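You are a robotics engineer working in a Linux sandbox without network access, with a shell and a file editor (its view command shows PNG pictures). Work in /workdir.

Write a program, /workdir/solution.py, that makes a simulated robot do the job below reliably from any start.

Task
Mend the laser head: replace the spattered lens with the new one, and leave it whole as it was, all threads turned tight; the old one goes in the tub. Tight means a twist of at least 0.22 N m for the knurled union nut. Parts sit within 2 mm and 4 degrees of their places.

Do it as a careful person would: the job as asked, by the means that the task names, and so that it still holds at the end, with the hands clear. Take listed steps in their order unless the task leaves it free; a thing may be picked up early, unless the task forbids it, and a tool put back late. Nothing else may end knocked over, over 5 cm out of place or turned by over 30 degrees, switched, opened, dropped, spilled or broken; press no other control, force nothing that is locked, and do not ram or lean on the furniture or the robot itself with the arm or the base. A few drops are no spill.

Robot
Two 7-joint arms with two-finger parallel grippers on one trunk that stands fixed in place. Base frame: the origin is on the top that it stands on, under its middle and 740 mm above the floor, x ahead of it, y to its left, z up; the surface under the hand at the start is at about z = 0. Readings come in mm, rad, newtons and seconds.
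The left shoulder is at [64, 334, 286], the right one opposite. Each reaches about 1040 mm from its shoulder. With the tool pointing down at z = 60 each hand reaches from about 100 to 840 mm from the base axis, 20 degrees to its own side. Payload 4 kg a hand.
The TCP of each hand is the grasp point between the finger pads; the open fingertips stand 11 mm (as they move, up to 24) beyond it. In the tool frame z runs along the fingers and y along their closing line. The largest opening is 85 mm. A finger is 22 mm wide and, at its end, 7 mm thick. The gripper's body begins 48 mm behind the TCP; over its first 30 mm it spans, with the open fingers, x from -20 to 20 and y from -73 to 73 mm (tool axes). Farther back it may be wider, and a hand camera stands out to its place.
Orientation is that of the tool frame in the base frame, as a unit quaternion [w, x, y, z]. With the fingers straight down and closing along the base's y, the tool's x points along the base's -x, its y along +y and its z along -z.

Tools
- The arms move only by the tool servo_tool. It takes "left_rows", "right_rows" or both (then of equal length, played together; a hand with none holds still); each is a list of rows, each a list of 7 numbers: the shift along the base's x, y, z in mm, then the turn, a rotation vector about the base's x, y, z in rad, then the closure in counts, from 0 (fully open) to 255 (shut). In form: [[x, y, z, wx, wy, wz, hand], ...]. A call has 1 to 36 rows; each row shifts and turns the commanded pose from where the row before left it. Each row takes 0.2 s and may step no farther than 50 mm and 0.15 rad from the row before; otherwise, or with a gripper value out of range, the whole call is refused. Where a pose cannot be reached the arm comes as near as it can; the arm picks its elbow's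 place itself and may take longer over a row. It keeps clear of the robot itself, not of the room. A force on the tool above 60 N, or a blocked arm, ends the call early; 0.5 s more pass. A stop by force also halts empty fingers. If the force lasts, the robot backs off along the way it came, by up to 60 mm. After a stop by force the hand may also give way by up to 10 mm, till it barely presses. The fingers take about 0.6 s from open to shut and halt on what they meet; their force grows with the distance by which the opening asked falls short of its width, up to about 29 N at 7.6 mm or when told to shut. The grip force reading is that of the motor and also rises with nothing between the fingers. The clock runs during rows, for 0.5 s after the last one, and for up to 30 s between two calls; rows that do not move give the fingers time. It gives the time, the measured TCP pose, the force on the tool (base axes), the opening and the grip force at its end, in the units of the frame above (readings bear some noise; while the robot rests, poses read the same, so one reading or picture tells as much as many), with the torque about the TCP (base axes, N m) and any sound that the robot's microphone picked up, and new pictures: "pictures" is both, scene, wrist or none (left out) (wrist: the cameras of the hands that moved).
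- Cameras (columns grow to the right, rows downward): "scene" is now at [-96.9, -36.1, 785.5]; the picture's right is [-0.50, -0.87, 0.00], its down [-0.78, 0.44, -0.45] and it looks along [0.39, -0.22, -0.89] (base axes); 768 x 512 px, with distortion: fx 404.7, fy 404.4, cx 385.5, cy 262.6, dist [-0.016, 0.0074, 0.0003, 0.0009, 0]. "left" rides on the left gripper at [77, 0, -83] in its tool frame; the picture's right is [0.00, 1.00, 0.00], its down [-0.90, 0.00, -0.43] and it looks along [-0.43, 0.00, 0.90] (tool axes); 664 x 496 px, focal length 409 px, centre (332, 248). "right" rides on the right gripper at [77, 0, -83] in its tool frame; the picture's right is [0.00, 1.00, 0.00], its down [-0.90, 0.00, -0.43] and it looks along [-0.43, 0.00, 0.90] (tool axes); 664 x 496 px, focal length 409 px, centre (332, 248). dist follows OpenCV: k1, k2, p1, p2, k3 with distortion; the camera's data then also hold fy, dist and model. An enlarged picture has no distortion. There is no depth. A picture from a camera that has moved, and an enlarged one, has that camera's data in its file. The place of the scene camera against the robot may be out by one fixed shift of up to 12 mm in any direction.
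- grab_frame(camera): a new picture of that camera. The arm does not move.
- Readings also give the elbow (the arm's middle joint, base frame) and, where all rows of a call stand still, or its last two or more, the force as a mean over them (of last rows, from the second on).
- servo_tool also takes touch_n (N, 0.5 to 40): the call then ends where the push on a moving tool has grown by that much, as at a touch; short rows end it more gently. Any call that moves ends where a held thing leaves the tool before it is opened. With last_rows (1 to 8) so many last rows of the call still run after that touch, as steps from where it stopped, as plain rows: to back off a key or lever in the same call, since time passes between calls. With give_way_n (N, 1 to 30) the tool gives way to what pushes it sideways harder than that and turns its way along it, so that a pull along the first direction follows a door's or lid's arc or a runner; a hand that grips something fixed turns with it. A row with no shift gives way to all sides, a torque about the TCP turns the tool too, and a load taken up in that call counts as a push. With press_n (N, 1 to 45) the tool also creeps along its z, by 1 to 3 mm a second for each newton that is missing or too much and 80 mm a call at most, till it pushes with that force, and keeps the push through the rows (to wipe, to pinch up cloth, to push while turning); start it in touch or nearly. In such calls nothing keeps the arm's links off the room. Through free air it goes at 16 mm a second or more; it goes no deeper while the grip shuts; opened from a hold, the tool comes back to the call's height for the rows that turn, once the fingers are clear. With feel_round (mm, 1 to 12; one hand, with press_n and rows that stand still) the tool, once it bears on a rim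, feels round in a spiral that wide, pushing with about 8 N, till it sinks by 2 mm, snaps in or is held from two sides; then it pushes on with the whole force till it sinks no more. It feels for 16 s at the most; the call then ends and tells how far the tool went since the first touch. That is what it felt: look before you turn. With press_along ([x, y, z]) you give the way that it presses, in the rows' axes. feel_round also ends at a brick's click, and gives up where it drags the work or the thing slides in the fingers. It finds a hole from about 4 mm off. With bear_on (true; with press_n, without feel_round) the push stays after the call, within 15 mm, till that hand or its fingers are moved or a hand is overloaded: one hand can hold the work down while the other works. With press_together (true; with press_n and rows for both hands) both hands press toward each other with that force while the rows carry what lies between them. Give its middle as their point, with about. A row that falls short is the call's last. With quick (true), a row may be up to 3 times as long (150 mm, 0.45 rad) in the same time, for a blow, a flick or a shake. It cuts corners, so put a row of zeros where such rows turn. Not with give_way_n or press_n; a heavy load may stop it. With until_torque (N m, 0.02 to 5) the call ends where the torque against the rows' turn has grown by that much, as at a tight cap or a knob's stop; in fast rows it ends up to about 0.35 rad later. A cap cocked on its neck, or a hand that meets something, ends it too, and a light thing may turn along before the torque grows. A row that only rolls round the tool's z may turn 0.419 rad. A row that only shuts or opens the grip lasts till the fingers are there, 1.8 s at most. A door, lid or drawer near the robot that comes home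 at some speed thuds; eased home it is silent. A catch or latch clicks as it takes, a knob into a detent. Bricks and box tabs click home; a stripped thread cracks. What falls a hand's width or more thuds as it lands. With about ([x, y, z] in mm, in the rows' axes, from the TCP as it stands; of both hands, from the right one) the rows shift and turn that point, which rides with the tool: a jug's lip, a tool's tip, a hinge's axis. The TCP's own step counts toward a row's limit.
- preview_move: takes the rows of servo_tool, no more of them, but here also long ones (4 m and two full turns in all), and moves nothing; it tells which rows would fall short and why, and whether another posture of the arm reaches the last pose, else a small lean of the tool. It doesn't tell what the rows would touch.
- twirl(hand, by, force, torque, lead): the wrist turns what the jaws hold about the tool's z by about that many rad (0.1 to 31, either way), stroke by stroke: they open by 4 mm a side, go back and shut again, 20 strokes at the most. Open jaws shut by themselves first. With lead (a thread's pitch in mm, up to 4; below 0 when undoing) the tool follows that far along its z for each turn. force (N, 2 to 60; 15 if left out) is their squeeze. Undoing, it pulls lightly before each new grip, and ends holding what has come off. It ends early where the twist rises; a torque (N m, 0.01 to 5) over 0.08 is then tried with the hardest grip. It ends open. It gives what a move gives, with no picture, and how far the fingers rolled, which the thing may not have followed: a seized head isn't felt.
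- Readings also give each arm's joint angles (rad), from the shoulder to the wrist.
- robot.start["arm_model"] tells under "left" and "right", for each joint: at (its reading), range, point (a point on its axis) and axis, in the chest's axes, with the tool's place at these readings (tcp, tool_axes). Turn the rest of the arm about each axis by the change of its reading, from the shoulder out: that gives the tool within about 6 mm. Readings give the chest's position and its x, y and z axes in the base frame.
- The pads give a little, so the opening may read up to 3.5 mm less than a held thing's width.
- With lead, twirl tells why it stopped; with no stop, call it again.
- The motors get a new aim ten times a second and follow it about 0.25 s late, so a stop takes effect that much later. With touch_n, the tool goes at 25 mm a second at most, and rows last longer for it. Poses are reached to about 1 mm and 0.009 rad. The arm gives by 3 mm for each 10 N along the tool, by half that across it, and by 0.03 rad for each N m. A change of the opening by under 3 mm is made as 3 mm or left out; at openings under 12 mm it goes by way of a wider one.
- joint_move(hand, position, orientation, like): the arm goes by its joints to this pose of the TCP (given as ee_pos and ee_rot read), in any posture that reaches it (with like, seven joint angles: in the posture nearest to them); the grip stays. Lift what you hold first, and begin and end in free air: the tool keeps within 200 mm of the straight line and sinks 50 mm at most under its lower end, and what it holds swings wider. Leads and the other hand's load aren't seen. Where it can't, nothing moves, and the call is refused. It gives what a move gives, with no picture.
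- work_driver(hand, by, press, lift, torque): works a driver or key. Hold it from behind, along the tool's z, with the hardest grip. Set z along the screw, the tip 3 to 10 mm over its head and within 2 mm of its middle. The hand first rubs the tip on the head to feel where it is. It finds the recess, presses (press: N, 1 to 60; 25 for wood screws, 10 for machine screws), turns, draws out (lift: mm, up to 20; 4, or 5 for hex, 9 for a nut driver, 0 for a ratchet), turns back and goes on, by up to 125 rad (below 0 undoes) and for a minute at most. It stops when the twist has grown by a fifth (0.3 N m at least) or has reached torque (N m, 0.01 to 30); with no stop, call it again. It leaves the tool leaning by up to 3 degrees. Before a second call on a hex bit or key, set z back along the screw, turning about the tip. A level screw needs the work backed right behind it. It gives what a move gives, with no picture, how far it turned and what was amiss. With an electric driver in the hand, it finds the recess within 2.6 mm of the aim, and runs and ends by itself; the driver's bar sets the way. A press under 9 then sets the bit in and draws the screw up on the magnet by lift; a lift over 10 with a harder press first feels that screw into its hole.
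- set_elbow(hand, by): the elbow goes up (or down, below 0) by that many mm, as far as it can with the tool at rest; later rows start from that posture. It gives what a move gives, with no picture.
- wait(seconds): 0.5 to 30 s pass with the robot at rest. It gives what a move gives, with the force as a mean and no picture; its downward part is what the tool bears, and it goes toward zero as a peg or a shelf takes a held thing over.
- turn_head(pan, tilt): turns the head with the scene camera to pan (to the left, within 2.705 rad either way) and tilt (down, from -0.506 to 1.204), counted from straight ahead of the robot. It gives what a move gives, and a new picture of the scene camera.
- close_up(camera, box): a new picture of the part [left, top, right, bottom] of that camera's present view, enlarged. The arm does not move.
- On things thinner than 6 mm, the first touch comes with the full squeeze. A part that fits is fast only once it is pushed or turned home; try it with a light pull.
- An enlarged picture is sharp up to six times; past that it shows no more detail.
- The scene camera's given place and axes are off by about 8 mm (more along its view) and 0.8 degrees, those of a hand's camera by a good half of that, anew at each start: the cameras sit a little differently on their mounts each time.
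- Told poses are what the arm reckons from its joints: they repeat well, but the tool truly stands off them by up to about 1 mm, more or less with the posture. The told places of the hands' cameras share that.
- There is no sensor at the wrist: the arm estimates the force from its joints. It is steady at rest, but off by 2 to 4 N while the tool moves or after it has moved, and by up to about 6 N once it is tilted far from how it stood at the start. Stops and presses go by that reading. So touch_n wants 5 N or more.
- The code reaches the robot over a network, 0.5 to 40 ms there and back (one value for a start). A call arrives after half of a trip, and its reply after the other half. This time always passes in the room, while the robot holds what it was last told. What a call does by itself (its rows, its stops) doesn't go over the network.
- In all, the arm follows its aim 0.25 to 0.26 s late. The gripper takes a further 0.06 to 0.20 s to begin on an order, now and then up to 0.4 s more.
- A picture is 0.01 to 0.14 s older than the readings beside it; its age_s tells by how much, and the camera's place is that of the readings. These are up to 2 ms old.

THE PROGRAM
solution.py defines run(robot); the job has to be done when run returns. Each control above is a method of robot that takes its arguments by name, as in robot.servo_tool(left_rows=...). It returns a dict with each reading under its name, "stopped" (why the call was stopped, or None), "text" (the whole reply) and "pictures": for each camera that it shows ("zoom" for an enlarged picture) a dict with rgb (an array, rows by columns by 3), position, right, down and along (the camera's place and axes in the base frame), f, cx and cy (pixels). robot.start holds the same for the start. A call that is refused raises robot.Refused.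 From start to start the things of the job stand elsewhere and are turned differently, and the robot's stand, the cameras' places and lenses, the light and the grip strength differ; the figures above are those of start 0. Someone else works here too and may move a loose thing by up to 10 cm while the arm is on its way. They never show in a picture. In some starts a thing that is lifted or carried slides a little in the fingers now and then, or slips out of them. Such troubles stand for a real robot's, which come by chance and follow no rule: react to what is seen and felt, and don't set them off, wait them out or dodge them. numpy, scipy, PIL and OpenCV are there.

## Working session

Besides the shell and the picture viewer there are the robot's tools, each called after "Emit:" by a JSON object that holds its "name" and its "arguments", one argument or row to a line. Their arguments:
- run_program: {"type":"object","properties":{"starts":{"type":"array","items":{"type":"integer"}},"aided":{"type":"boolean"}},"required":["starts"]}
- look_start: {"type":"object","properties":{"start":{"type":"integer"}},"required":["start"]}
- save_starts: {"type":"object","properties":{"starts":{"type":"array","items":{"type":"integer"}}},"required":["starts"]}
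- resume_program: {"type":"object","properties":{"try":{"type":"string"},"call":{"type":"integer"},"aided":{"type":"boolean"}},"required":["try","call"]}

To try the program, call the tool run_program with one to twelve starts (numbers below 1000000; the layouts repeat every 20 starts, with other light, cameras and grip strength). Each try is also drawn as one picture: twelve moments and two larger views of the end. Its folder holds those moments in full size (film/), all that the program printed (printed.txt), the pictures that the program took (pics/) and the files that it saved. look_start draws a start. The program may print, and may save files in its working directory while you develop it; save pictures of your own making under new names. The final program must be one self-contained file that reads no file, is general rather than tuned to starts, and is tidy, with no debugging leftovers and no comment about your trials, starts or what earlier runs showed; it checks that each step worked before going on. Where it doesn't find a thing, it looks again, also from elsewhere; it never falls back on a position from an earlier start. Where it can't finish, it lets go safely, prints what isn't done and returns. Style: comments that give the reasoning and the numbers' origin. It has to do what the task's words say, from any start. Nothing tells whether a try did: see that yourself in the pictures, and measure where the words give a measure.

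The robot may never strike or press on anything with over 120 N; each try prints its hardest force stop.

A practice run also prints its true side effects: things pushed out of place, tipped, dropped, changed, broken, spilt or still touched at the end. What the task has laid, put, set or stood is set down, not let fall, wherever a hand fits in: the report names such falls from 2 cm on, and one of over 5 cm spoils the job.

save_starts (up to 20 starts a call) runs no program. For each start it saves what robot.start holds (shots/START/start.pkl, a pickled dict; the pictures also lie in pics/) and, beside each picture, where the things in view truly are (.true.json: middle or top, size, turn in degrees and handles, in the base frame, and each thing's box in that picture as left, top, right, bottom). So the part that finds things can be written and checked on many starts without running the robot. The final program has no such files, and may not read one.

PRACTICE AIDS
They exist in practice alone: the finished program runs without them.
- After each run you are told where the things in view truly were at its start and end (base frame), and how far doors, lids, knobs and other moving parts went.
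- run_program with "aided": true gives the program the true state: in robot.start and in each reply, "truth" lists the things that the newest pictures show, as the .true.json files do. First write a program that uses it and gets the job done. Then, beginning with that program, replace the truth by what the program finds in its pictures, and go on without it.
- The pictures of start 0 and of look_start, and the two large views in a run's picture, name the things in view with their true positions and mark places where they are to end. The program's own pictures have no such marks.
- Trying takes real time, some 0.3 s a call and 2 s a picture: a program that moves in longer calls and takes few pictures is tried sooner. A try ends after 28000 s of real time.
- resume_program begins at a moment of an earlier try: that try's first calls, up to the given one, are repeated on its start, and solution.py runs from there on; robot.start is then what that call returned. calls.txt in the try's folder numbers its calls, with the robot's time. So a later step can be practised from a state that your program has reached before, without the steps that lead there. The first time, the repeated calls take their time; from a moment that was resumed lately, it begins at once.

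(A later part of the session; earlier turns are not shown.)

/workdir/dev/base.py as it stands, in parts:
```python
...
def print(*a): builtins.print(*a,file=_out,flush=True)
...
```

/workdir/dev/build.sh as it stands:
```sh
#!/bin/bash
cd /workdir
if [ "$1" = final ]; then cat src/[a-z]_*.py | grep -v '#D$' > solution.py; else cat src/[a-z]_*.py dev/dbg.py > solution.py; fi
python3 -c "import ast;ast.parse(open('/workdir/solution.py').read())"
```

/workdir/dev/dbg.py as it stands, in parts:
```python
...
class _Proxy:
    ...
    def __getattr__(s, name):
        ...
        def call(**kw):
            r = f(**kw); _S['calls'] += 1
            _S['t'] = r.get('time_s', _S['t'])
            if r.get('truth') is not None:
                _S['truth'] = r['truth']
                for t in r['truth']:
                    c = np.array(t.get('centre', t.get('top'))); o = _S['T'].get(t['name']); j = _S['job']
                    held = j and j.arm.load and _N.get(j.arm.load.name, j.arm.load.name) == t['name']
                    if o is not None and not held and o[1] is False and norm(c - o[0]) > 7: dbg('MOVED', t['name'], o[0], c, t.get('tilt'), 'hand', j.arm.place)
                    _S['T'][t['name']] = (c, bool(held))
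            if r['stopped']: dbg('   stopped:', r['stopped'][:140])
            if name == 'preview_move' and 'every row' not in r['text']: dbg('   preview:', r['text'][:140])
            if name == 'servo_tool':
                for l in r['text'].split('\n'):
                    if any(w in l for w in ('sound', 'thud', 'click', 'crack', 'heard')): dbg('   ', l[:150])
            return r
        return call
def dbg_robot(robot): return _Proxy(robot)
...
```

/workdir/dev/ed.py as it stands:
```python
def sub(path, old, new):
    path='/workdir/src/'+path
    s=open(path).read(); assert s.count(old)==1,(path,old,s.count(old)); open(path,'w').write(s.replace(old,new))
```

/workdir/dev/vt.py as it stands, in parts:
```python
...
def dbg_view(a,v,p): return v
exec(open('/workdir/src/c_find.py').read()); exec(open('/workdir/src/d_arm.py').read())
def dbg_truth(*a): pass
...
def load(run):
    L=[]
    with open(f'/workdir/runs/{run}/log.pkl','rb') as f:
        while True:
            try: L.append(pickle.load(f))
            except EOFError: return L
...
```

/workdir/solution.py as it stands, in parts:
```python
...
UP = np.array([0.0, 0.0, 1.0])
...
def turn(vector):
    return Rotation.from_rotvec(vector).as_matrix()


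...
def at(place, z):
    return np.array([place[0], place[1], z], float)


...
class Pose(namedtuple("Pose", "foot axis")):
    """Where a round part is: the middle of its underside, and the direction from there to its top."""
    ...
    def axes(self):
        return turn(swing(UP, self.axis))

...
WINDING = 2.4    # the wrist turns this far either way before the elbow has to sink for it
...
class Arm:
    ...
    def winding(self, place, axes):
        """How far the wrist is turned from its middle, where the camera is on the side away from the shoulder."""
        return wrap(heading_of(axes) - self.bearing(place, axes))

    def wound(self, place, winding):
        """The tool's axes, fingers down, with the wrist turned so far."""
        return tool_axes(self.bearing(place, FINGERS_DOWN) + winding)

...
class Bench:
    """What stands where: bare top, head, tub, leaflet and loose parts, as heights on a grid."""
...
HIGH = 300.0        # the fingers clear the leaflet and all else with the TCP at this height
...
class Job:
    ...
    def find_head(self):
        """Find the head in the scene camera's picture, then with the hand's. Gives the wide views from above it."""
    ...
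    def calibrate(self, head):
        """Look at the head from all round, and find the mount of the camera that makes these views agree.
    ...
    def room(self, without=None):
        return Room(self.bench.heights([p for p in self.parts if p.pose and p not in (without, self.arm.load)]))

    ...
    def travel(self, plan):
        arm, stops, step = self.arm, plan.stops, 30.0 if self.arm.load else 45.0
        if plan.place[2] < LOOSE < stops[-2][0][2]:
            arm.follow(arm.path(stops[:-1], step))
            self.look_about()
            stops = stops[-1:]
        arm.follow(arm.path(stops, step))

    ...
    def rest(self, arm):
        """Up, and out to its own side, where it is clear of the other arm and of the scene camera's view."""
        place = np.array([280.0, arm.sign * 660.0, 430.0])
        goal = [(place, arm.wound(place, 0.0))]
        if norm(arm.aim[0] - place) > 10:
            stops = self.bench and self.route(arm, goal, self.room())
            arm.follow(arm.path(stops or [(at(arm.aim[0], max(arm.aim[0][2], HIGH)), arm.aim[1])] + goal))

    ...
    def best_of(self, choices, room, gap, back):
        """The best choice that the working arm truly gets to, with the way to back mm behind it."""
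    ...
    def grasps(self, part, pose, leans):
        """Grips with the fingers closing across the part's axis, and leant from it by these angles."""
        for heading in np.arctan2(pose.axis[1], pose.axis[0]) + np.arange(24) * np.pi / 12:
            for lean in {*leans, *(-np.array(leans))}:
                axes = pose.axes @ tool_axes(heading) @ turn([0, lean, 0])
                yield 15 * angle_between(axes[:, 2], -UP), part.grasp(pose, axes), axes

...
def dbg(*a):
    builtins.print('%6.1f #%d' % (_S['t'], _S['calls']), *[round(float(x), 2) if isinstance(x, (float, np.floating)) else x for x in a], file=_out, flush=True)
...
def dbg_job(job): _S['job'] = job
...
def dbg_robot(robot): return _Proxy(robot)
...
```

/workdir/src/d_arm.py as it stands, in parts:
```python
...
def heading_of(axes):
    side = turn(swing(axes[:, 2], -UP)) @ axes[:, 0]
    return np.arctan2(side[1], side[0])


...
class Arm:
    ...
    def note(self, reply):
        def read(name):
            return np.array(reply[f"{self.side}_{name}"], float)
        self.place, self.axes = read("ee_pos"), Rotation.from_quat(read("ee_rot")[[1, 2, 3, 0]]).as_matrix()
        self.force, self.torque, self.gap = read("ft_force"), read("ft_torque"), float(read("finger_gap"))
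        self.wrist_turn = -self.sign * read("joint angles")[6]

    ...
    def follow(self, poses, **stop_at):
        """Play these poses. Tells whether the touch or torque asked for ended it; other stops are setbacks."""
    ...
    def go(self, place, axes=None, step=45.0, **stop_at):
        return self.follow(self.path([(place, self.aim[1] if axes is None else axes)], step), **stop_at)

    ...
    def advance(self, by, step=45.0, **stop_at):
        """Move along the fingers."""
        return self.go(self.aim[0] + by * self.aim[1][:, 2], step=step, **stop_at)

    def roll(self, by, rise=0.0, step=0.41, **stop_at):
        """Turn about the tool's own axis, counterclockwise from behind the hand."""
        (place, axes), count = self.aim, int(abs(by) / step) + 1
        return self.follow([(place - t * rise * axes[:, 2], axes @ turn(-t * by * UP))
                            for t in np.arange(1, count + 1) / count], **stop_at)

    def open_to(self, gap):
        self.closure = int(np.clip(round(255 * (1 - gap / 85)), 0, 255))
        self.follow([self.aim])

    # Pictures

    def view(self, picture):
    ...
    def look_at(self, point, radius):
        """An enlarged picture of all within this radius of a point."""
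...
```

```bash
cd /workdir && python3 - <<'EOF'
exec(open('/workdir/dev/ed.py').read())
sub('d_arm.py','''    def roll(self, by, rise=0.0, step=0.41, **stop_at):
        """Turn about the tool's own axis, counterclockwise from behind the hand."""
        (place, axes), count = self.aim, int(abs(by) / step) + 1
        return self.follow([(place - t * rise * axes[:, 2], axes @ turn(-t * by * UP))
                            for t in np.arange(1, count + 1) / count], **stop_at)
''','''    def roll(self, by, rise=0.0, step=0.41, **stop_at):
        """Turn about the tool's own axis, counterclockwise from behind the hand."""
        (place, axes), count = self.aim, int(abs(by) / step) + 1
        return self.follow([(place - t * rise * axes[:, 2], axes @ turn(-t * by * UP))
                            for t in np.arange(1, count + 1) / count], **stop_at)

    def swivel(self, centre, by, step=0.05):
        """Turn about the upright through this point, counterclockwise from above."""
        (place, axes), count = self.aim, int(abs(by) / step) + 1
        turns = [turn(t * by * UP) for t in np.arange(1, count + 1) / count]
        self.follow([(centre + each @ (place - centre), each @ axes) for each in turns])
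''')
EOF
cat > dev/x2.py <<'EOF'
def _run(robot):
    robot = dbg_robot(robot); job = Job(robot); dbg_job(job)
    left=job.arm
    views = job.find_head(); job.bench=Bench(views,left.head)
    for part in job.stack: job.note(part, Pose(at(left.head, part.seat), UP))
    arm=left; nut=job.nut
    arm.open_to(66)
    best=job.best_of(list(job.grasps(nut,nut.pose,[0.5])),job.room(nut),66,nut.depth)
    job.travel(best)
    dbg('touch',arm.go(best.place,step=5.0,touch_n=7),arm.place-best.place)
    arm.open_to(0); h0=heading_of(arm.axes); c0=heading_of(arm.aim[1])
    def log(tag): dbg(tag,round(heading_of(arm.aim[1])-c0,3),str(round(heading_of(arm.axes)-h0,3)),arm.torque,arm.force,arm.gap)
    log('grip')
    for i in range(24):
        arm.swivel(arm.head,0.015); log('ccw')
    arm.look_at(nut.middle,60)
    for i in range(45):
        arm.swivel(arm.head,-0.015); log('cw')
        if arm.torque[2]>0.9: break
    arm.open_to(66); log('open'); arm.advance(-nut.depth); job.rest(arm)
EOF
dev/build.sh; cat dev/x2.py >> solution.py
```

```text
(no output)
```

Emit:
{"name": "run_program", "arguments": {
  "starts": [0,7,5],
  "aided": true
}}

```text
start 0: the program ran to its end; ended at 111 s after 109 calls; force stops 0; side effects: none; picture: runs/015_start0/film.png
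truly, at the start (base frame, mm): new lens middle [458.0, -84.0, 8.0], turned 133.0 degrees; welding nozzle middle [275.0, -100.0, 150.0], turned -90.0 degrees; knurled union nut middle [275.0, -100.0, 114.0], turned -90.0 degrees; used tub top [275.0, -285.0, 4.0], turned -90.0 degrees; tub middle [275.0, -285.0, 16.0], turned -90.0 degrees; laser head leaflet middle [618.0, -176.0, 133.0], turned -92.0 degrees
truly, at the end (base frame, mm): new lens middle [458.0, -84.0, 8.0], turned 133.0 degrees; welding nozzle middle [275.0, -100.0, 150.0], turned -90.0 degrees; knurled union nut middle [275.0, -100.0, 114.0], turned -90.0 degrees; used tub top [275.0, -285.0, 4.0], turned -90.0 degrees

start 7: the program ran to its end; ended at 109 s after 107 calls; force stops 0; side effects: none; picture: runs/015_start7/film.png
truly, at the start (base frame, mm): new lens middle [88.0, 59.0, 8.0], turned 79.0 degrees; welding nozzle middle [225.0, 100.0, 150.0], turned -90.0 degrees; knurled union nut middle [225.0, 100.0, 114.0], turned -90.0 degrees; used tub top [225.0, -85.0, 4.0], turned -90.0 degrees; laser head leaflet middle [428.0, 220.0, 133.0], turned -95.0 degrees; tub middle [225.0, -85.0, 16.0], turned -90.0 degrees
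truly, at the end (base frame, mm): new lens middle [88.0, 59.0, 8.0], turned 79.0 degrees; welding nozzle middle [225.0, 100.0, 150.0], turned -90.0 degrees; knurled union nut middle [225.0, 100.0, 114.0], turned -90.0 degrees; used tub top [225.0, -85.0, 4.0], turned -90.0 degrees

start 5: the program crashed; ended at 209 s after 126 calls; force stops 0; side effects: none; picture: runs/015_start5/film.png
truly, at the start (base frame, mm): new lens middle [373.0, 184.0, 8.0], turned 127.0 degrees; welding nozzle middle [275.0, 50.0, 150.0], turned -90.0 degrees; knurled union nut middle [275.0, 50.0, 114.0], turned -90.0 degrees; used tub top [275.0, -135.0, 4.0], turned -90.0 degrees; tub middle [275.0, -135.0, 16.0], turned -90.0 degrees; laser head leaflet middle [619.0, 43.0, 133.0], turned -79.0 degrees; optics pad middle [270.0, 220.0, 3.0], turned -90.0 degrees
truly, at the end (base frame, mm): new lens middle [373.0, 184.0, 8.0], turned 127.0 degrees; welding nozzle middle [275.0, 50.0, 150.0], turned -90.0 degrees; knurled union nut middle [275.0, 50.0, 114.0], turned -90.0 degrees; used tub top [275.0, -135.0, 4.0], turned -90.0 degrees
Looking on, as the left arm did not get where it should.
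Looking on, as the left arm did not get where it should.
Looking on, as the left arm did not get where it should.
Looking on, as the left arm did not get where it should.
Traceback (most recent call last):
  File "solution.py", line 1553, in run
    try: _run(robot)
         ~~~~^^^^^^^
  File "solution.py", line 1559, in _run
    views = job.find_head(); job.bench=Bench(views,left.head)
  File "solution.py", line 861, in find_head
    raise Trouble("the laser head was not found")
<run_path>.Trouble: the laser head was not found
```

```bash
cd /workdir && for s in 0 7; do grep -E "best|touch|grip|ccw|cw|open" runs/015_start$s/out.txt | cut -c12-100 > /tmp/o$s; done; pr -m -t -w 170 /tmp/o0 /tmp/o7; cat runs/015_start5/out.txt | head -20 | cut -c1-200; head -30 runs/015_start5/calls.txt | cut -c1-200
```

```text
best left 27.55 [ 278.84 -106.3	  127.03] 0.05 [-0.24  0.42 -0.88] 13		     best left 27.62 [229.86  95.22 127.03] 0.12 [-0.34	 0.34 -0.88] 4
touch False [-1.24  0.8	 -0.13]							     touch False [ 0.34 -0.32 -0.23]
grip 0.0 0.0 [-0.02  0.16 -0.19] [1.  2.3 3.1] 53.6				     grip 0.0 0.0 [0.14 0.12 0.11] [ 1.9 -0.5  0. ] 54.0
ccw 0.01 0.002 [-0.03  0.13 -0.38] [1.1 2.2 3.2] 53.6				     ccw 0.01 0.0 [ 0.17  0.11 -0.14] [ 1.9 -0.4 -0.2] 54.0
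ccw 0.03 0.016 [ 0.06 -0.02 -0.51] [ 0.7 -0.7  1. ] 53.1			     ccw 0.03 0.013 [ 0.13  0.09 -0.3 ] [ 1.9 -0.5  0.8] 54.0
ccw 0.04 0.038 [ 0.1  -0.02 -0.46] [ 2.5 -2.3  0.5] 53.1			     ccw 0.04 0.029 [ 0.13  0.1	 -0.32] [ 1.6 -0.5  0.2] 54.0
ccw 0.06 0.045 [ 0.09 -0.08 -0.49] [ 2.8 -2.5  0.5] 53.1			     ccw 0.06 0.044 [ 0.16  0.05 -0.29] [ 1.6 -1.2  0.3] 54.0
ccw 0.07 0.064 [ 0.07 -0.05 -0.51] [ 3.2 -2.5 -0.1] 53.1			     ccw 0.07 0.059 [ 0.16  0.1	 -0.31] [ 1.8 -1.2  0.2] 54.0
ccw 0.09 0.078 [-0.06 -0.03 -0.62] [ 3.2 -2.2  0.1] 53.1			     ccw 0.09 0.073 [ 0.29  0.04 -0.36] [ 1.5 -1.7 -0.2] 54.0
ccw 0.1 0.092 [ 0.08  0.   -0.44] [ 3.4 -2.7 -0.2] 53.1				     ccw 0.1 0.088 [ 0.28  0.07 -0.38] [ 1.6 -1.4 -0.1] 54.0
ccw 0.12 0.106 [ 0.06  0.   -0.48] [ 3.4 -2.7 -0.1] 53.1			     ccw 0.12 0.104 [ 0.35  0.01 -0.4 ] [ 1.4 -1.4 -0.3] 54.0
ccw 0.14 0.122 [ 0.01  0.02 -0.42] [ 3.7 -2.3 -0.2] 53.1			     ccw 0.14 0.119 [ 0.35 -0.06 -0.45] [ 0.6 -3.6 -0.7] 54.0
ccw 0.15 0.138 [ 0.08  0.17 -0.44] [ 3.8 -2.9 -0.5] 53.1			     ccw 0.15 0.134 [ 0.31  0.	 -0.38] [ 1.  -3.9 -0.7] 54.0
ccw 0.17 0.151 [ 0.1   0.17 -0.47] [ 3.7 -3.  -0.9] 53.1			     ccw 0.17 0.152 [ 0.32 -0.02 -0.4 ] [ 1.1 -4.6 -0.7] 54.0
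ccw 0.18 0.168 [ 0.28  0.23 -0.53] [ 3.1 -3.2 -0.8] 53.1			     ccw 0.18 0.167 [ 0.28 -0.03 -0.34] [ 0.9 -4.8 -0.8] 54.0
ccw 0.2 0.184 [ 0.32  0.35 -0.5 ] [ 3.5 -2.9 -1.1] 53.1				     ccw 0.2 0.182 [ 0.24  0.	-0.3 ] [ 1.  -4.8 -0.8] 54.0
ccw 0.21 0.199 [ 0.34  0.33 -0.51] [ 3.6 -3.2 -1. ] 53.1			     ccw 0.21 0.199 [ 0.31  0.01 -0.32] [ 0.8 -5.4 -1. ] 54.0
ccw 0.23 0.215 [ 0.34  0.16 -0.58] [ 3.2 -2.4  0. ] 53.1			     ccw 0.23 0.214 [ 0.27  0.02 -0.3 ] [ 0.9 -4.9 -0.7] 54.0
ccw 0.24 0.229 [ 0.37  0.31 -0.46] [ 3.7 -3.2  0.2] 53.1			     ccw 0.24 0.225 [ 0.29 -0.01 -0.28] [-1.1 -4.2 -0.9] 54.0
ccw 0.26 0.242 [ 0.47  0.21 -0.46] [ 3.5 -4.   0.4] 53.1			     ccw 0.26 0.247 [ 0.35  0.02 -0.24] [-1.1 -4.1 -1. ] 54.0
ccw 0.27 0.265 [ 0.35  0.23 -0.38] [ 3.8 -3.5  0.6] 53.1			     ccw 0.27 0.257 [ 0.34  0.05 -0.2 ] [-1.1 -4.1 -1.2] 54.0
ccw 0.28 0.276 [ 0.37  0.22 -0.41] [ 3.6 -3.5  1.1] 53.1			     ccw 0.28 0.277 [ 0.35  0.02 -0.22] [-1.2 -4.5 -1.4] 54.0
ccw 0.3 0.296 [ 0.37  0.29 -0.3 ] [ 3.5 -3.   1.2] 53.1				     ccw 0.3 0.289 [ 0.3   0.02 -0.21] [-1.  -4.6 -1.1] 54.0
ccw 0.32 0.305 [ 0.27  0.29 -0.27] [ 3.1 -2.5  1.3] 53.1			     ccw 0.32 0.306 [ 0.37  0.13 -0.13] [-0.4 -4.1 -1.5] 54.0
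ccw 0.33 0.323 [ 0.24  0.35 -0.24] [ 2.9 -4.6  1.2] 53.1			     ccw 0.33 0.321 [ 0.44  0.15 -0.18] [ 0.  -4.4 -1.1] 54.0
ccw 0.34 0.334 [ 0.2   0.23 -0.25] [ 2.6 -4.7  1.4] 53.1			     ccw 0.34 0.338 [ 0.35  0.05 -0.16] [-0.3 -3.8 -0.8] 54.0
ccw 0.36 0.353 [ 0.19  0.21 -0.24] [ 3.2 -4.3  1.1] 53.1			     ccw 0.36 0.351 [ 0.33  0.03 -0.16] [-0.4 -3.7 -0.6] 54.0
cw 0.34 0.351 [0.15 0.21 0.12] [ 3.2 -2.4  1.8] 53.1				     cw 0.34 0.349 [0.33 0.   0.16] [-0.5 -3.8 -0.7] 54.0
cw 0.33 0.343 [0.15 0.22 0.18] [ 3.1 -2.3  1.5] 53.1				     cw 0.33 0.342 [0.34 0.03 0.22] [-0.5 -4.1 -0.9] 54.0
cw 0.32 0.327 [0.02 0.25 0.18] [ 3.4 -2.3  2.5] 53.1				     cw 0.32 0.323 [ 0.32 -0.02	 0.21] [-0.8 -4.5 -0.4] 54.0
cw 0.3 0.313 [0.07 0.26 0.13] [ 3.6 -2.6  2.6] 53.1				     cw 0.3 0.308 [0.28 0.04 0.27] [-0.5 -4.7 -1. ] 54.0
cw 0.28 0.298 [0.07 0.34 0.21] [ 4.4 -2.2  2.2] 53.1				     cw 0.28 0.293 [ 0.31 -0.04	 0.24] [-1.3 -5.1 -0.9] 54.0
cw 0.27 0.283 [0.09 0.3	 0.14] [ 4.2 -2.1  2.5] 53.1				     cw 0.27 0.281 [0.28 0.02 0.28] [-1.2 -4.9 -1.2] 54.0
cw 0.26 0.265 [0.14 0.32 0.14] [ 4.4 -2.   2.2] 53.1				     cw 0.26 0.266 [0.22 0.   0.28] [-1.3 -4.6 -0.9] 54.0
cw 0.24 0.249 [0.09 0.35 0.14] [ 4.4 -2.4  1.5] 53.1				     cw 0.24 0.253 [0.2	 0.1  0.35] [ 0.8 -4.7 -1.3] 54.0
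cw 0.23 0.236 [0.03 0.33 0.23] [ 4.2 -1.6  2. ] 53.1				     cw 0.23 0.238 [0.24 0.1  0.36] [ 0.4 -4.9 -0.8] 54.0
cw 0.21 0.22 [0.13 0.3	0.24] [ 4.4 -1.7  1.7] 53.1				     cw 0.21 0.223 [0.19 0.02 0.37] [-0.1 -4.7 -0.7] 54.0
cw 0.2 0.204 [0.12 0.29 0.24] [ 4.4 -1.6  1.5] 53.1				     cw 0.2 0.204 [ 0.42 -0.09	0.38] [-0.7 -5.3 -1.1] 54.0
cw 0.18 0.19 [0.1  0.26 0.21] [ 3.6 -1.6  1.7] 53.1				     cw 0.18 0.187 [0.17 0.   0.39] [ 0.9 -1.6 -0.4] 54.0
cw 0.17 0.175 [0.02 0.27 0.29] [ 3.4 -1.8  1.9] 53.1				     cw 0.17 0.169 [0.2	 0.   0.45] [ 1.3 -0.6 -0.2] 54.0
cw 0.15 0.161 [0.04 0.33 0.29] [ 3.8 -2.   1.6] 53.1				     cw 0.15 0.159 [0.17 0.06 0.49] [ 1.6 -0.1 -0.1] 54.0
cw 0.14 0.147 [0.15 0.33 0.29] [ 4.2 -2.3  1.4] 53.1				     cw 0.14 0.141 [0.21 0.07 0.45] [ 1.5  0.1 -0.3] 54.0
cw 0.12 0.133 [0.07 0.39 0.35] [ 4.6 -2.2  1.4] 53.1				     cw 0.12 0.126 [0.19 0.13 0.46] [ 1.6  0.1 -0.3] 54.0
cw 0.1 0.117 [0.02 0.28 0.28] [ 4.2 -1.9  1.3] 53.1				     cw 0.1 0.117 [0.18 0.08 0.46] [ 1.3  0.1 -0.4] 54.0
cw 0.09 0.105 [-0.1   0.3   0.44] [ 4.3 -1.6  1.5] 53.1				     cw 0.09 0.102 [0.2	 0.02 0.41] [ 1.3 -0.2	0. ] 54.0
cw 0.07 0.09 [-0.04  0.36  0.4 ] [ 4.  -2.   2.2] 53.1				     cw 0.07 0.087 [0.23 0.   0.47] [ 1.7 -0.4 -0.1] 54.0
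cw 0.06 0.075 [0.01 0.3	 0.46] [ 4.  -2.2  2.5] 53.1				     cw 0.06 0.071 [ 0.28 -0.03	 0.42] [ 1.5 -0.6 -0.1] 54.0
cw 0.04 0.057 [0.06 0.32 0.44] [ 4.4 -2.3  2.1] 53.1				     cw 0.04 0.054 [ 0.44 -0.03	 0.38] [ 1.3 -0.8  0.3] 54.0
cw 0.03 0.042 [0.09 0.3	 0.4 ] [ 4.3 -2.1  2.7] 53.1				     cw 0.03 0.036 [0.24 0.   0.41] [ 1.5 -0.2	0.1] 54.0
cw 0.01 0.042 [0.08 0.3	 0.7 ] [ 4.1 -1.8  2.5] 53.1				     cw 0.01 0.027 [0.23 0.03 0.44] [ 1.9 -0.3	0.4] 54.0
cw -0.0 0.026 [0.11 0.11 0.69] [4.  0.	1.2] 53.1				     cw -0.0 0.011 [0.25 0.06 0.47] [ 1.6 -0.3 -0.2] 54.0
cw -0.01 0.011 [0.33 0.02 0.84] [2.5 0.6 1.5] 53.1				     cw -0.01 -0.004 [0.24 0.02 0.45] [ 1.2 -0.5 -0.3] 54.0
cw -0.03 -0.012 [0.28 0.12 0.65] [2.1 2.4 1.1] 53.6				     cw -0.03 -0.018 [0.2  0.06 0.5 ] [ 1.1 -0.3  0.3] 54.0
cw -0.04 -0.025 [0.19 0.19 0.56] [2.6 2.2 0.8] 53.6				     cw -0.04 -0.035 [0.15 0.04 0.52] [0.5 0.8 0.6] 54.0
cw -0.06 -0.034 [0.3  0.03 0.66] [1.2 2.9 1.4] 53.6				     cw -0.06 -0.049 [0.21 0.	0.53] [-1.7  1.2  0.5] 54.0
cw -0.07 -0.052 [0.26 0.16 0.63] [1.1 3.3 1.3] 53.6				     cw -0.07 -0.061 [0.24 0.04 0.59] [-0.7  3.4  0.4] 54.0
cw -0.09 -0.069 [0.17 0.07 0.49] [1.3 5.4 1.7] 54.1				     cw -0.09 -0.079 [0.13 0.11 0.61] [-0.9  4.3 -0.3] 53.5
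cw -0.1 -0.091 [0.22 0.27 0.24] [2.5 3.3 1.7] 54.1				     cw -0.1 -0.092 [0.17 0.07 0.58] [-0.3  3.9	 0.5] 53.5
cw -0.12 -0.103 [0.25 0.24 0.4 ] [2.  4.5 1.7] 54.1				     cw -0.12 -0.118 [0.1  0.29 0.25] [0.7 3.4 0.7] 53.5
cw -0.14 -0.12 [0.36 0.13 0.48] [1.3 4.5 1.5] 54.1				     cw -0.14 -0.127 [0.15 0.32 0.38] [0.6 3.  0.3] 53.5
cw -0.15 -0.14 [0.26 0.3  0.26] [2.3 3.5 1.5] 54.1				     cw -0.15 -0.148 [0.25 0.11 0.23] [-0.1  1.8  0.2] 53.1
cw -0.17 -0.16 [0.42 0.28 0.07] [3.  0.1 0.7] 54.1				     cw -0.17 -0.159 [0.19 0.19 0.29] [-0.5  2.5 -0.4] 53.1
cw -0.18 -0.167 [0.33 0.22 0.23] [3.2 0.7 0.3] 54.1				     cw -0.18 -0.177 [0.05 0.17 0.37] [ 1.5  2.7 -0.2] 53.1
cw -0.2 -0.188 [0.28 0.16 0.24] [2.8 0.8 0.5] 54.1				     cw -0.2 -0.182 [0.13 0.14 0.53] [ 1.3  0.1 -0.4] 53.1
cw -0.21 -0.2 [0.34 0.21 0.22] [2.7 1.2 0.2] 53.6				     cw -0.21 -0.196 [0.18 0.18 0.58] [ 1.5  0.3 -0.2] 52.7
cw -0.23 -0.222 [0.14 0.19 0.02] [3.2 0.4 0.9] 53.6				     cw -0.23 -0.206 [0.12 0.21 0.77] [2.4 2.5 0.1] 52.7
 cw -0.24 -0.234 [0.13 0.18 0.1 ] [3.3 1.4 1.7] 53.6				      cw -0.24 -0.22 [0.3  0.06 0.79] [ 0.9 -0.3 -0.7] 53.1
 cw -0.26 -0.244 [0.24 0.12 0.08] [2.8 1.  1.5] 53.6				      cw -0.26 -0.23 [0.27 0.13 0.86] [ 1.8  1.9 -1.2] 53.1
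 cw -0.27 -0.256 [0.23 0.01 0.22] [ 2.8 -1.2  1.3] 53.6				      cw -0.27 -0.25 [0.49 0.04 0.83] [ 1.3  2.1 -1.6] 53.1
 cw -0.28 -0.274 [0.17 0.07 0.28] [ 3.9 -0.4  1.2] 53.1				      cw -0.28 -0.262 [0.37 0.11 0.97] [ 1.6  1.8 -1.1] 53.1
 cw -0.3 -0.289 [0.15 0.04 0.23] [ 3.1 -1.4  0.9] 53.1				      open -0.28 -0.29 [0.2  0.07 0.11] [ 0.3  0.2 -1.9] 65.5
 cw -0.32 -0.302 [0.2  0.03 0.32] [ 4.3 -0.8  0.8] 53.1				     
 open -0.32 -0.321 [ 0.13  0.06 -0.12] [ 1.4 -0.8  0.3] 66.5			     
  20.6 #5 pic 0 find_head
  22.9 #9 pic 1 calibrate
  25.5 #12 pic 2 calibrate
  28.1 #15 pic 3 calibrate
  30.8 #18 pic 4 calibrate
  32.5 #21 pic 5 calibrate
  35.7 #24 pic 6 calibrate
  38.9 #27 pic 7 calibrate
  54.7 #32 pic 8 find_head
  69.6 #36 pic 9 find_head
  71.8 #40 pic 10 calibrate
  74.4 #43 pic 11 calibrate
  77.0 #46 pic 12 calibrate
  79.9 #49 pic 13 calibrate
  81.8 #52 pic 14 calibrate
  85.0 #55 pic 15 calibrate
  88.3 #58 pic 16 calibrate
 104.1 #63 pic 17 find_head
 119.1 #67 pic 18 find_head
 121.4 #71 pic 19 calibrate
1 6.8 s servo_tool
2 13.7 s servo_tool
3 13.7 s grab_frame
4 20.6 s servo_tool
5 20.6 s grab_frame
6 21.4 s servo_tool
7 22.2 s servo_tool
8 22.9 s servo_tool
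9 22.9 s grab_frame
10 23.7 s servo_tool
11 25.5 s servo_tool
12 25.6 s grab_frame
13 26.3 s servo_tool
14 28.1 s servo_tool
15 28.1 s grab_frame
16 28.9 s servo_tool
17 30.8 s servo_tool
18 30.8 s grab_frame
19 31.8 s servo_tool
20 32.5 s servo_tool
21 32.5 s close_up
22 33.3 s servo_tool
23 35.7 s servo_tool
24 35.7 s close_up
25 36.5 s servo_tool
26 38.9 s servo_tool
27 38.9 s close_up
28 39.7 s servo_tool
29 41.6 s servo_tool
30 48.2 s servo_tool
```

```bash
cd /workdir && python3 - <<'EOF'
s=open('dev/dbg.py').read()
s=s.replace("""            if r['stopped']: dbg(""","""            if name == 'servo_tool':
                sd = 'left' if 'left_rows' in kw else 'right'; _S['q'] = (sd, np.array(r[sd + '_joint angles']), np.array(r[sd + '_elbow']))
                if _S.get('verbose') or ('short' in r['text'] and not r['stopped']): dbg('   q', *_S['q'], r[sd + '_ee_pos'], len(kw[sd + '_rows']), [l[:200] for l in r['text'].split('\\n') if 'short' in l])
            if r['stopped']: dbg(""")
open('dev/dbg.py','w').write(s)
EOF
cat > dev/x3.py <<'EOF'
def _run(robot):
    robot = dbg_robot(robot); job = Job(robot); dbg_job(job); _S['verbose']=True
    left=job.arm
    for a in job.arms: job.rest(a)
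    foot=np.array([275.,50,0])
    left.go(at(foot, HIGH), left.wound(foot, -WINDING))
    job.calibrate(foot)
EOF
dev/build.sh; cat dev/x3.py >> solution.py
```

```text
(no output)
```

Emit:
{"name": "run_program", "arguments": {
  "starts": [5,25],
  "aided": true
}}

```text
start 5: the program crashed; ended at 41 s after 27 calls; force stops 0; side effects: none; picture: runs/016_start5/film.png
truly, at the start (base frame, mm): new lens middle [373.0, 184.0, 8.0], turned 127.0 degrees; welding nozzle middle [275.0, 50.0, 150.0], turned -90.0 degrees; knurled union nut middle [275.0, 50.0, 114.0], turned -90.0 degrees; used tub top [275.0, -135.0, 4.0], turned -90.0 degrees; tub middle [275.0, -135.0, 16.0], turned -90.0 degrees; laser head leaflet middle [619.0, 43.0, 133.0], turned -79.0 degrees; optics pad middle [270.0, 220.0, 3.0], turned -90.0 degrees
truly, at the end (base frame, mm): new lens middle [373.0, 184.0, 8.0], turned 127.0 degrees; welding nozzle middle [275.0, 50.0, 150.0], turned -90.0 degrees; knurled union nut middle [275.0, 50.0, 114.0], turned -90.0 degrees; used tub top [275.0, -135.0, 4.0], turned -90.0 degrees; optics pad middle [270.0, 220.0, 3.0], turned -90.0 degrees; tub middle [275.0, -135.0, 16.0], turned -90.0 degrees; laser head leaflet middle [619.0, 43.0, 133.0], turned -79.0 degrees
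Traceback (most recent call last):
  File "solution.py", line 1556, in run
    try: _run(robot)
         ~~~~^^^^^^^
  File "solution.py", line 1565, in _run
    job.calibrate(foot)
    ~~~~~~~~~~~~~^^^^^^
  File "solution.py", line 874, in calibrate
    arm.wind(winding)
    ~~~~~~~~^^^^^^^^^
  File "solution.py", line 638, in wind
    self.roll(winding - self.winding(*self.aim))
    ~~~~~~~~~^^^^^^^^^^^^^^^^^^^^^^^^^^^^^^^^^^^
  File "solution.py", line 647, in roll
    return self.follow([(place - t * rise * axes[:, 2], axes @ turn(-t * by * UP))
           ~~~~~~~~~~~^^^^^^^^^^^^^^^^^^^^^^^^^^^^^^^^^^^^^^^^^^^^^^^^^^^^^^^^^^^^
  File "solution.py", line 628, in follow
    raise Setback(f"the {self.side} arm did not get where it should")
<run_path>.Setback: the left arm did not get where it should

start 25: the program crashed; ended at 41 s after 27 calls; force stops 0; side effects: none; picture: runs/016_start25/film.png
truly, at the start (base frame, mm): new lens middle [373.0, 184.0, 8.0], turned 127.0 degrees; welding nozzle middle [275.0, 50.0, 150.0], turned -90.0 degrees; knurled union nut middle [275.0, 50.0, 114.0], turned -90.0 degrees; used tub top [275.0, -135.0, 4.0], turned -90.0 degrees; tub middle [275.0, -135.0, 16.0], turned -90.0 degrees; laser head leaflet middle [619.0, 43.0, 133.0], turned -79.0 degrees; optics pad middle [270.0, 220.0, 3.0], turned -90.0 degrees
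truly, at the end (base frame, mm): new lens middle [373.0, 184.0, 8.0], turned 127.0 degrees; welding nozzle middle [275.0, 50.0, 150.0], turned -90.0 degrees; knurled union nut middle [275.0, 50.0, 114.0], turned -90.0 degrees; used tub top [275.0, -135.0, 4.0], turned -90.0 degrees; optics pad middle [270.0, 220.0, 3.0], turned -90.0 degrees; tub middle [275.0, -135.0, 16.0], turned -90.0 degrees; laser head leaflet middle [619.0, 43.0, 133.0], turned -79.0 degrees
Traceback (most recent call last):
  File "solution.py", line 1556, in run
    try: _run(robot)
         ~~~~^^^^^^^
  File "solution.py", line 1565, in _run
    job.calibrate(foot)
    ~~~~~~~~~~~~~^^^^^^
  File "solution.py", line 874, in calibrate
    arm.wind(winding)
    ~~~~~~~~^^^^^^^^^
  File "solution.py", line 638, in wind
    self.roll(winding - self.winding(*self.aim))
    ~~~~~~~~~^^^^^^^^^^^^^^^^^^^^^^^^^^^^^^^^^^^
  File "solution.py", line 647, in roll
    return self.follow([(place - t * rise * axes[:, 2], axes @ turn(-t * by * UP))
           ~~~~~~~~~~~^^^^^^^^^^^^^^^^^^^^^^^^^^^^^^^^^^^^^^^^^^^^^^^^^^^^^^^^^^^^
  File "solution.py", line 628, in follow
    raise Setback(f"the {self.side} arm did not get where it should")
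<run_path>.Setback: the left arm did not get where it should
```

```bash
cd /workdir && grep -v " pic " runs/016_start5/out.txt | cut -c1-330 | head -30; grep -v " pic " runs/016_start25/out.txt | cut -c1-330 | tail -8
```

```text
   6.8 #1    q left [-0.1   0.39  1.4   1.27 -0.39  1.79  0.42] [222.1 357.9 673.2] [280.0, 659.2, 428.2] 31 []
  13.6 #2    q right [-0.54  0.22  0.61  1.24 -0.13  1.72  0.14] [ 138.9 -384.   696. ] [279.8, -661.1, 430.5] 31 []
  20.3 #3    q left [ 1.47  0.14  0.64  1.76 -0.09  1.27  2.53] [ 73.1 268.8 701.9] [275.0, 47.8, 298.3] 31 []
  21.0 #4    q left [ 1.47  0.14  0.64  1.76 -0.09  1.27  2.53] [ 73.1 269.8 702.1] [275.0, 48.2, 298.5] 1 []
  21.8 #5    q left [ 1.47  0.13  0.64  1.77 -0.08  1.27  2.52] [ 72.1 272.  702.1] [274.5, 49.3, 299.7] 1 []
  22.5 #6    q left [ 1.47  0.13  0.64  1.76 -0.08  1.27  2.52] [ 71.9 271.1 702. ] [274.6, 49.3, 299.6] 1 []
  23.3 #8    q left [ 1.47  0.13  0.64  1.76 -0.08  1.27  2.52] [ 71.9 271.1 702. ] [274.6, 49.3, 299.6] 1 []
  25.1 #9    q left [ 2.05  0.41  1.58  1.78 -0.41  1.38  1.34] [ -8.8 170.9 669. ] [274.5, 49.0, 299.2] 4 []
  25.9 #11    q left [ 2.05  0.41  1.58  1.77 -0.41  1.38  1.35] [ -8.  171.8 670. ] [275.3, 49.1, 299.7] 1 []
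  27.8 #12    q left [ 1.93  0.82  1.98  1.77 -0.75  1.71  0.2 ] [-36.9  32.8 568. ] [275.4, 49.1, 299.6] 4 []
  28.6 #14    q left [ 1.93  0.82  1.97  1.77 -0.75  1.71  0.2 ] [-38.1  33.  568. ] [274.8, 48.8, 299.4] 1 []
  30.5 #15    q left [ 1.75  1.11  2.25  1.77 -0.9   2.05 -1.1 ] [  9.  -46.  469.1] [274.9, 50.1, 299.6] 4 []
  31.5 #17    q left [ 1.85  1.05  1.99  1.95 -0.93  1.71 -1.2 ] [-27.1 -26.9 491.1] [274.3, 50.1, 220.2] 2 []
  32.2 #18    q left [ 1.85  1.05  1.99  1.96 -0.93  1.71 -1.2 ] [-28.9 -27.2 490. ] [274.6, 50.3, 220.1] 1 []
  33.0 #20    q left [ 1.85  1.05  1.99  1.96 -0.93  1.71 -1.2 ] [-28.  -26.8 489.8] [274.7, 50.3, 220.1] 1 []
  35.4 #21    q left [ 1.88  0.97  1.92  1.95 -0.89  1.62  0.34] [-34.   -9.  518.2] [274.9, 50.1, 219.4] 4 []
  36.2 #23    q left [ 1.88  0.97  1.92  1.95 -0.89  1.62  0.33] [-34.   -9.  518.2] [274.8, 50.1, 219.3] 1 []
  38.6 #24    q left [ 1.88  0.97  1.92  1.95 -0.89  1.62  1.93] [-34.1  -8.1 519.1] [275.7, 50.1, 220.1] 4 []
  39.4 #26    q left [ 1.88  0.97  1.92  1.96 -0.89  1.62  1.93] [-35.1  -8.  519. ] [275.2, 49.8, 219.9] 1 []
  41.3 #27    q left [ 1.89  0.95  1.9   1.96 -0.88  1.6   3.06] [-35.1  -2.9 525. ] [275.0, 50.1, 219.6] 4 ["left hand out of reach, approached as far as the arm can: row 3 (row 3: the arm would meet the robot's body; short by 0.0 mm and 0.052 rad)"]
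  41.3 #27 CRASH Traceback (most recent call last):
  File "solution.py", line 1556, in run
    try: _run(robot)
         ~~~~^^^^^^^
  File "solution.py", line 1565, in _run
    job.calibrate(foot)
    ~~~~~~~~~~~~~^^^^^^
  File "solution.py", line 874, in calibrate
    arm.wind(winding)
    ~~~~~~~~^^^^^^^^^
    return self.follow([(place - t * rise * axes[:, 2], axes @ turn(-t * by * UP))
           ~~~~~~~~~~~^^^^^^^^^^^^^^^^^^^^^^^^^^^^^^^^^^^^^^^^^^^^^^^^^^^^^^^^^^^^
                        for t in np.arange(1, count + 1) / count], **stop_at)
                        ^^^^^^^^^^^^^^^^^^^^^^^^^^^^^^^^^^^^^^^^^^^^^^^^^^^^^
  File "solution.py", line 628, in follow
    raise Setback(f"the {self.side} arm did not get where it should")
<run_path>.Setback: the left arm did not get where it should
```

```bash
cd /workdir && cat > dev/x3.py <<'EOF'
def _run(robot):
    robot = dbg_robot(robot); job = Job(robot); dbg_job(job); _S['verbose']=True
    left=job.arm
    for a in job.arms: job.rest(a)
    foot=np.array([275.,50,0]) if robot.start['truth'] and abs([t for t in robot.start['truth'] if 'nut' in t['name']][0]['centre'][1]-50)<5 else np.array([175.,-100,0])
    left.go(at(foot, HIGH), left.wound(foot, -WINDING)); left.go(at(foot,230))
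    for step in (0.41,0.24,0.14):
        dbg('step',step)
        for w in (WINDING,-WINDING,WINDING,-WINDING):
            try: left.roll(w-left.winding(*left.aim),step=step)
            except Setback: dbg('short')
        r=robot.set_elbow(hand='left',by=300); left.note(r); dbg('elbow',np.array(r['left_joint angles']),r['left_elbow'],left.place,r['text'][:150].replace('\n',' | '))
        left.go(at(foot,230),left.wound(foot,-WINDING))
EOF
dev/build.sh; cat dev/x3.py >> solution.py; python3 - <<'EOF'
import json,glob
for s in range(20):
    t=json.load(open(glob.glob(f'/workdir/shots/{s}/pics/*scene*.true.json')[0])); t=t if isinstance(t,list) else t.get('things',t)
    print(s,[(x['name'][:6],x.get('centre')[:2]) for x in t if x['name'] in('knurled union nut','new lens')],end=' | ')
EOF
```

```text
0 [('new le', [458.0, -84.0]), ('knurle', [275.0, -100.0])] | 1 [('new le', [216.0, 90.0]), ('knurle', [275.0, 50.0])] | 2 [('new le', [196.0, 92.0]), ('knurle', [275.0, 50.0])] | 3 [('new le', [198.0, 261.0]), ('knurle', [275.0, 100.0])] | 4 [('new le', [157.0, 242.0]), ('knurle', [275.0, 50.0])] | 5 [('new le', [373.0, 184.0]), ('knurle', [275.0, 50.0])] | 6 [('new le', [132.0, 145.0]), ('knurle', [225.0, 50.0])] | 7 [('new le', [88.0, 59.0]), ('knurle', [225.0, 100.0])] | 8 [('new le', [84.0, 176.0]), ('knurle', [175.0, 0.0])] | 9 [('new le', [285.0, -34.0]), ('knurle', [275.0, 50.0])] | 10 [('new le', [136.0, 88.0]), ('knurle', [275.0, 50.0])] | 11 [('new le', [160.0, -103.0]), ('knurle', [275.0, 0.0])] | 12 [('new le', [191.0, -19.0]), ('knurle', [225.0, 50.0])] | 13 [('new le', [268.0, -9.0]), ('knurle', [175.0, 0.0])] | 14 [('new le', [68.0, 97.0]), ('knurle', [225.0, 100.0])] | 15 [('new le', [164.0, 67.0]), ('knurle', [275.0, -50.0])] | 16 [('new le', [256.0, 160.0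]), ('knurle', [275.0, -50.0])] | 17 [('new le', [325.0, 207.0]), ('knurle', [225.0, 50.0])] | 18 [('new le', [113.0, 3.0]), ('knurle', [275.0, 50.0])] | 19 [('new le', [395.0, 160.0]), ('knurle', [275.0, -50.0])] | 
```

Emit:
{"name": "run_program", "arguments": {
  "starts": [5,0],
  "aided": true
}}

```text
start 5: the program ran to its end; ended at 96 s after 22 calls; force stops 0; side effects: none; picture: runs/017_start5/film.png
truly, at the start (base frame, mm): new lens middle [373.0, 184.0, 8.0], turned 127.0 degrees; welding nozzle middle [275.0, 50.0, 150.0], turned -90.0 degrees; knurled union nut middle [275.0, 50.0, 114.0], turned -90.0 degrees; used tub top [275.0, -135.0, 4.0], turned -90.0 degrees; tub middle [275.0, -135.0, 16.0], turned -90.0 degrees; laser head leaflet middle [619.0, 43.0, 133.0], turned -79.0 degrees; optics pad middle [270.0, 220.0, 3.0], turned -90.0 degrees
truly, at the end (base frame, mm): new lens middle [373.0, 184.0, 8.0], turned 127.0 degrees; welding nozzle middle [275.0, 50.0, 150.0], turned -90.0 degrees; knurled union nut middle [275.0, 50.0, 114.0], turned -90.0 degrees; used tub top [275.0, -135.0, 4.0], turned -90.0 degrees; optics pad middle [270.0, 220.0, 3.0], turned -90.0 degrees; tub middle [275.0, -135.0, 16.0], turned -90.0 degrees; laser head leaflet middle [619.0, 43.0, 133.0], turned -79.0 degrees

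start 0: the program ran to its end; ended at 95 s after 22 calls; force stops 0; side effects: none; picture: runs/017_start0/film.png
truly, at the start (base frame, mm): new lens middle [458.0, -84.0, 8.0], turned 133.0 degrees; welding nozzle middle [275.0, -100.0, 150.0], turned -90.0 degrees; knurled union nut middle [275.0, -100.0, 114.0], turned -90.0 degrees; used tub top [275.0, -285.0, 4.0], turned -90.0 degrees; tub middle [275.0, -285.0, 16.0], turned -90.0 degrees; laser head leaflet middle [618.0, -176.0, 133.0], turned -92.0 degrees
truly, at the end (base frame, mm): new lens middle [458.0, -84.0, 8.0], turned 133.0 degrees; welding nozzle middle [275.0, -100.0, 150.0], turned -90.0 degrees; knurled union nut middle [275.0, -100.0, 114.0], turned -90.0 degrees; used tub top [275.0, -285.0, 4.0], turned -90.0 degrees; optics pad middle [270.0, 70.0, 3.0], turned -90.0 degrees; tub middle [275.0, -285.0, 16.0], turned -90.0 degrees
```

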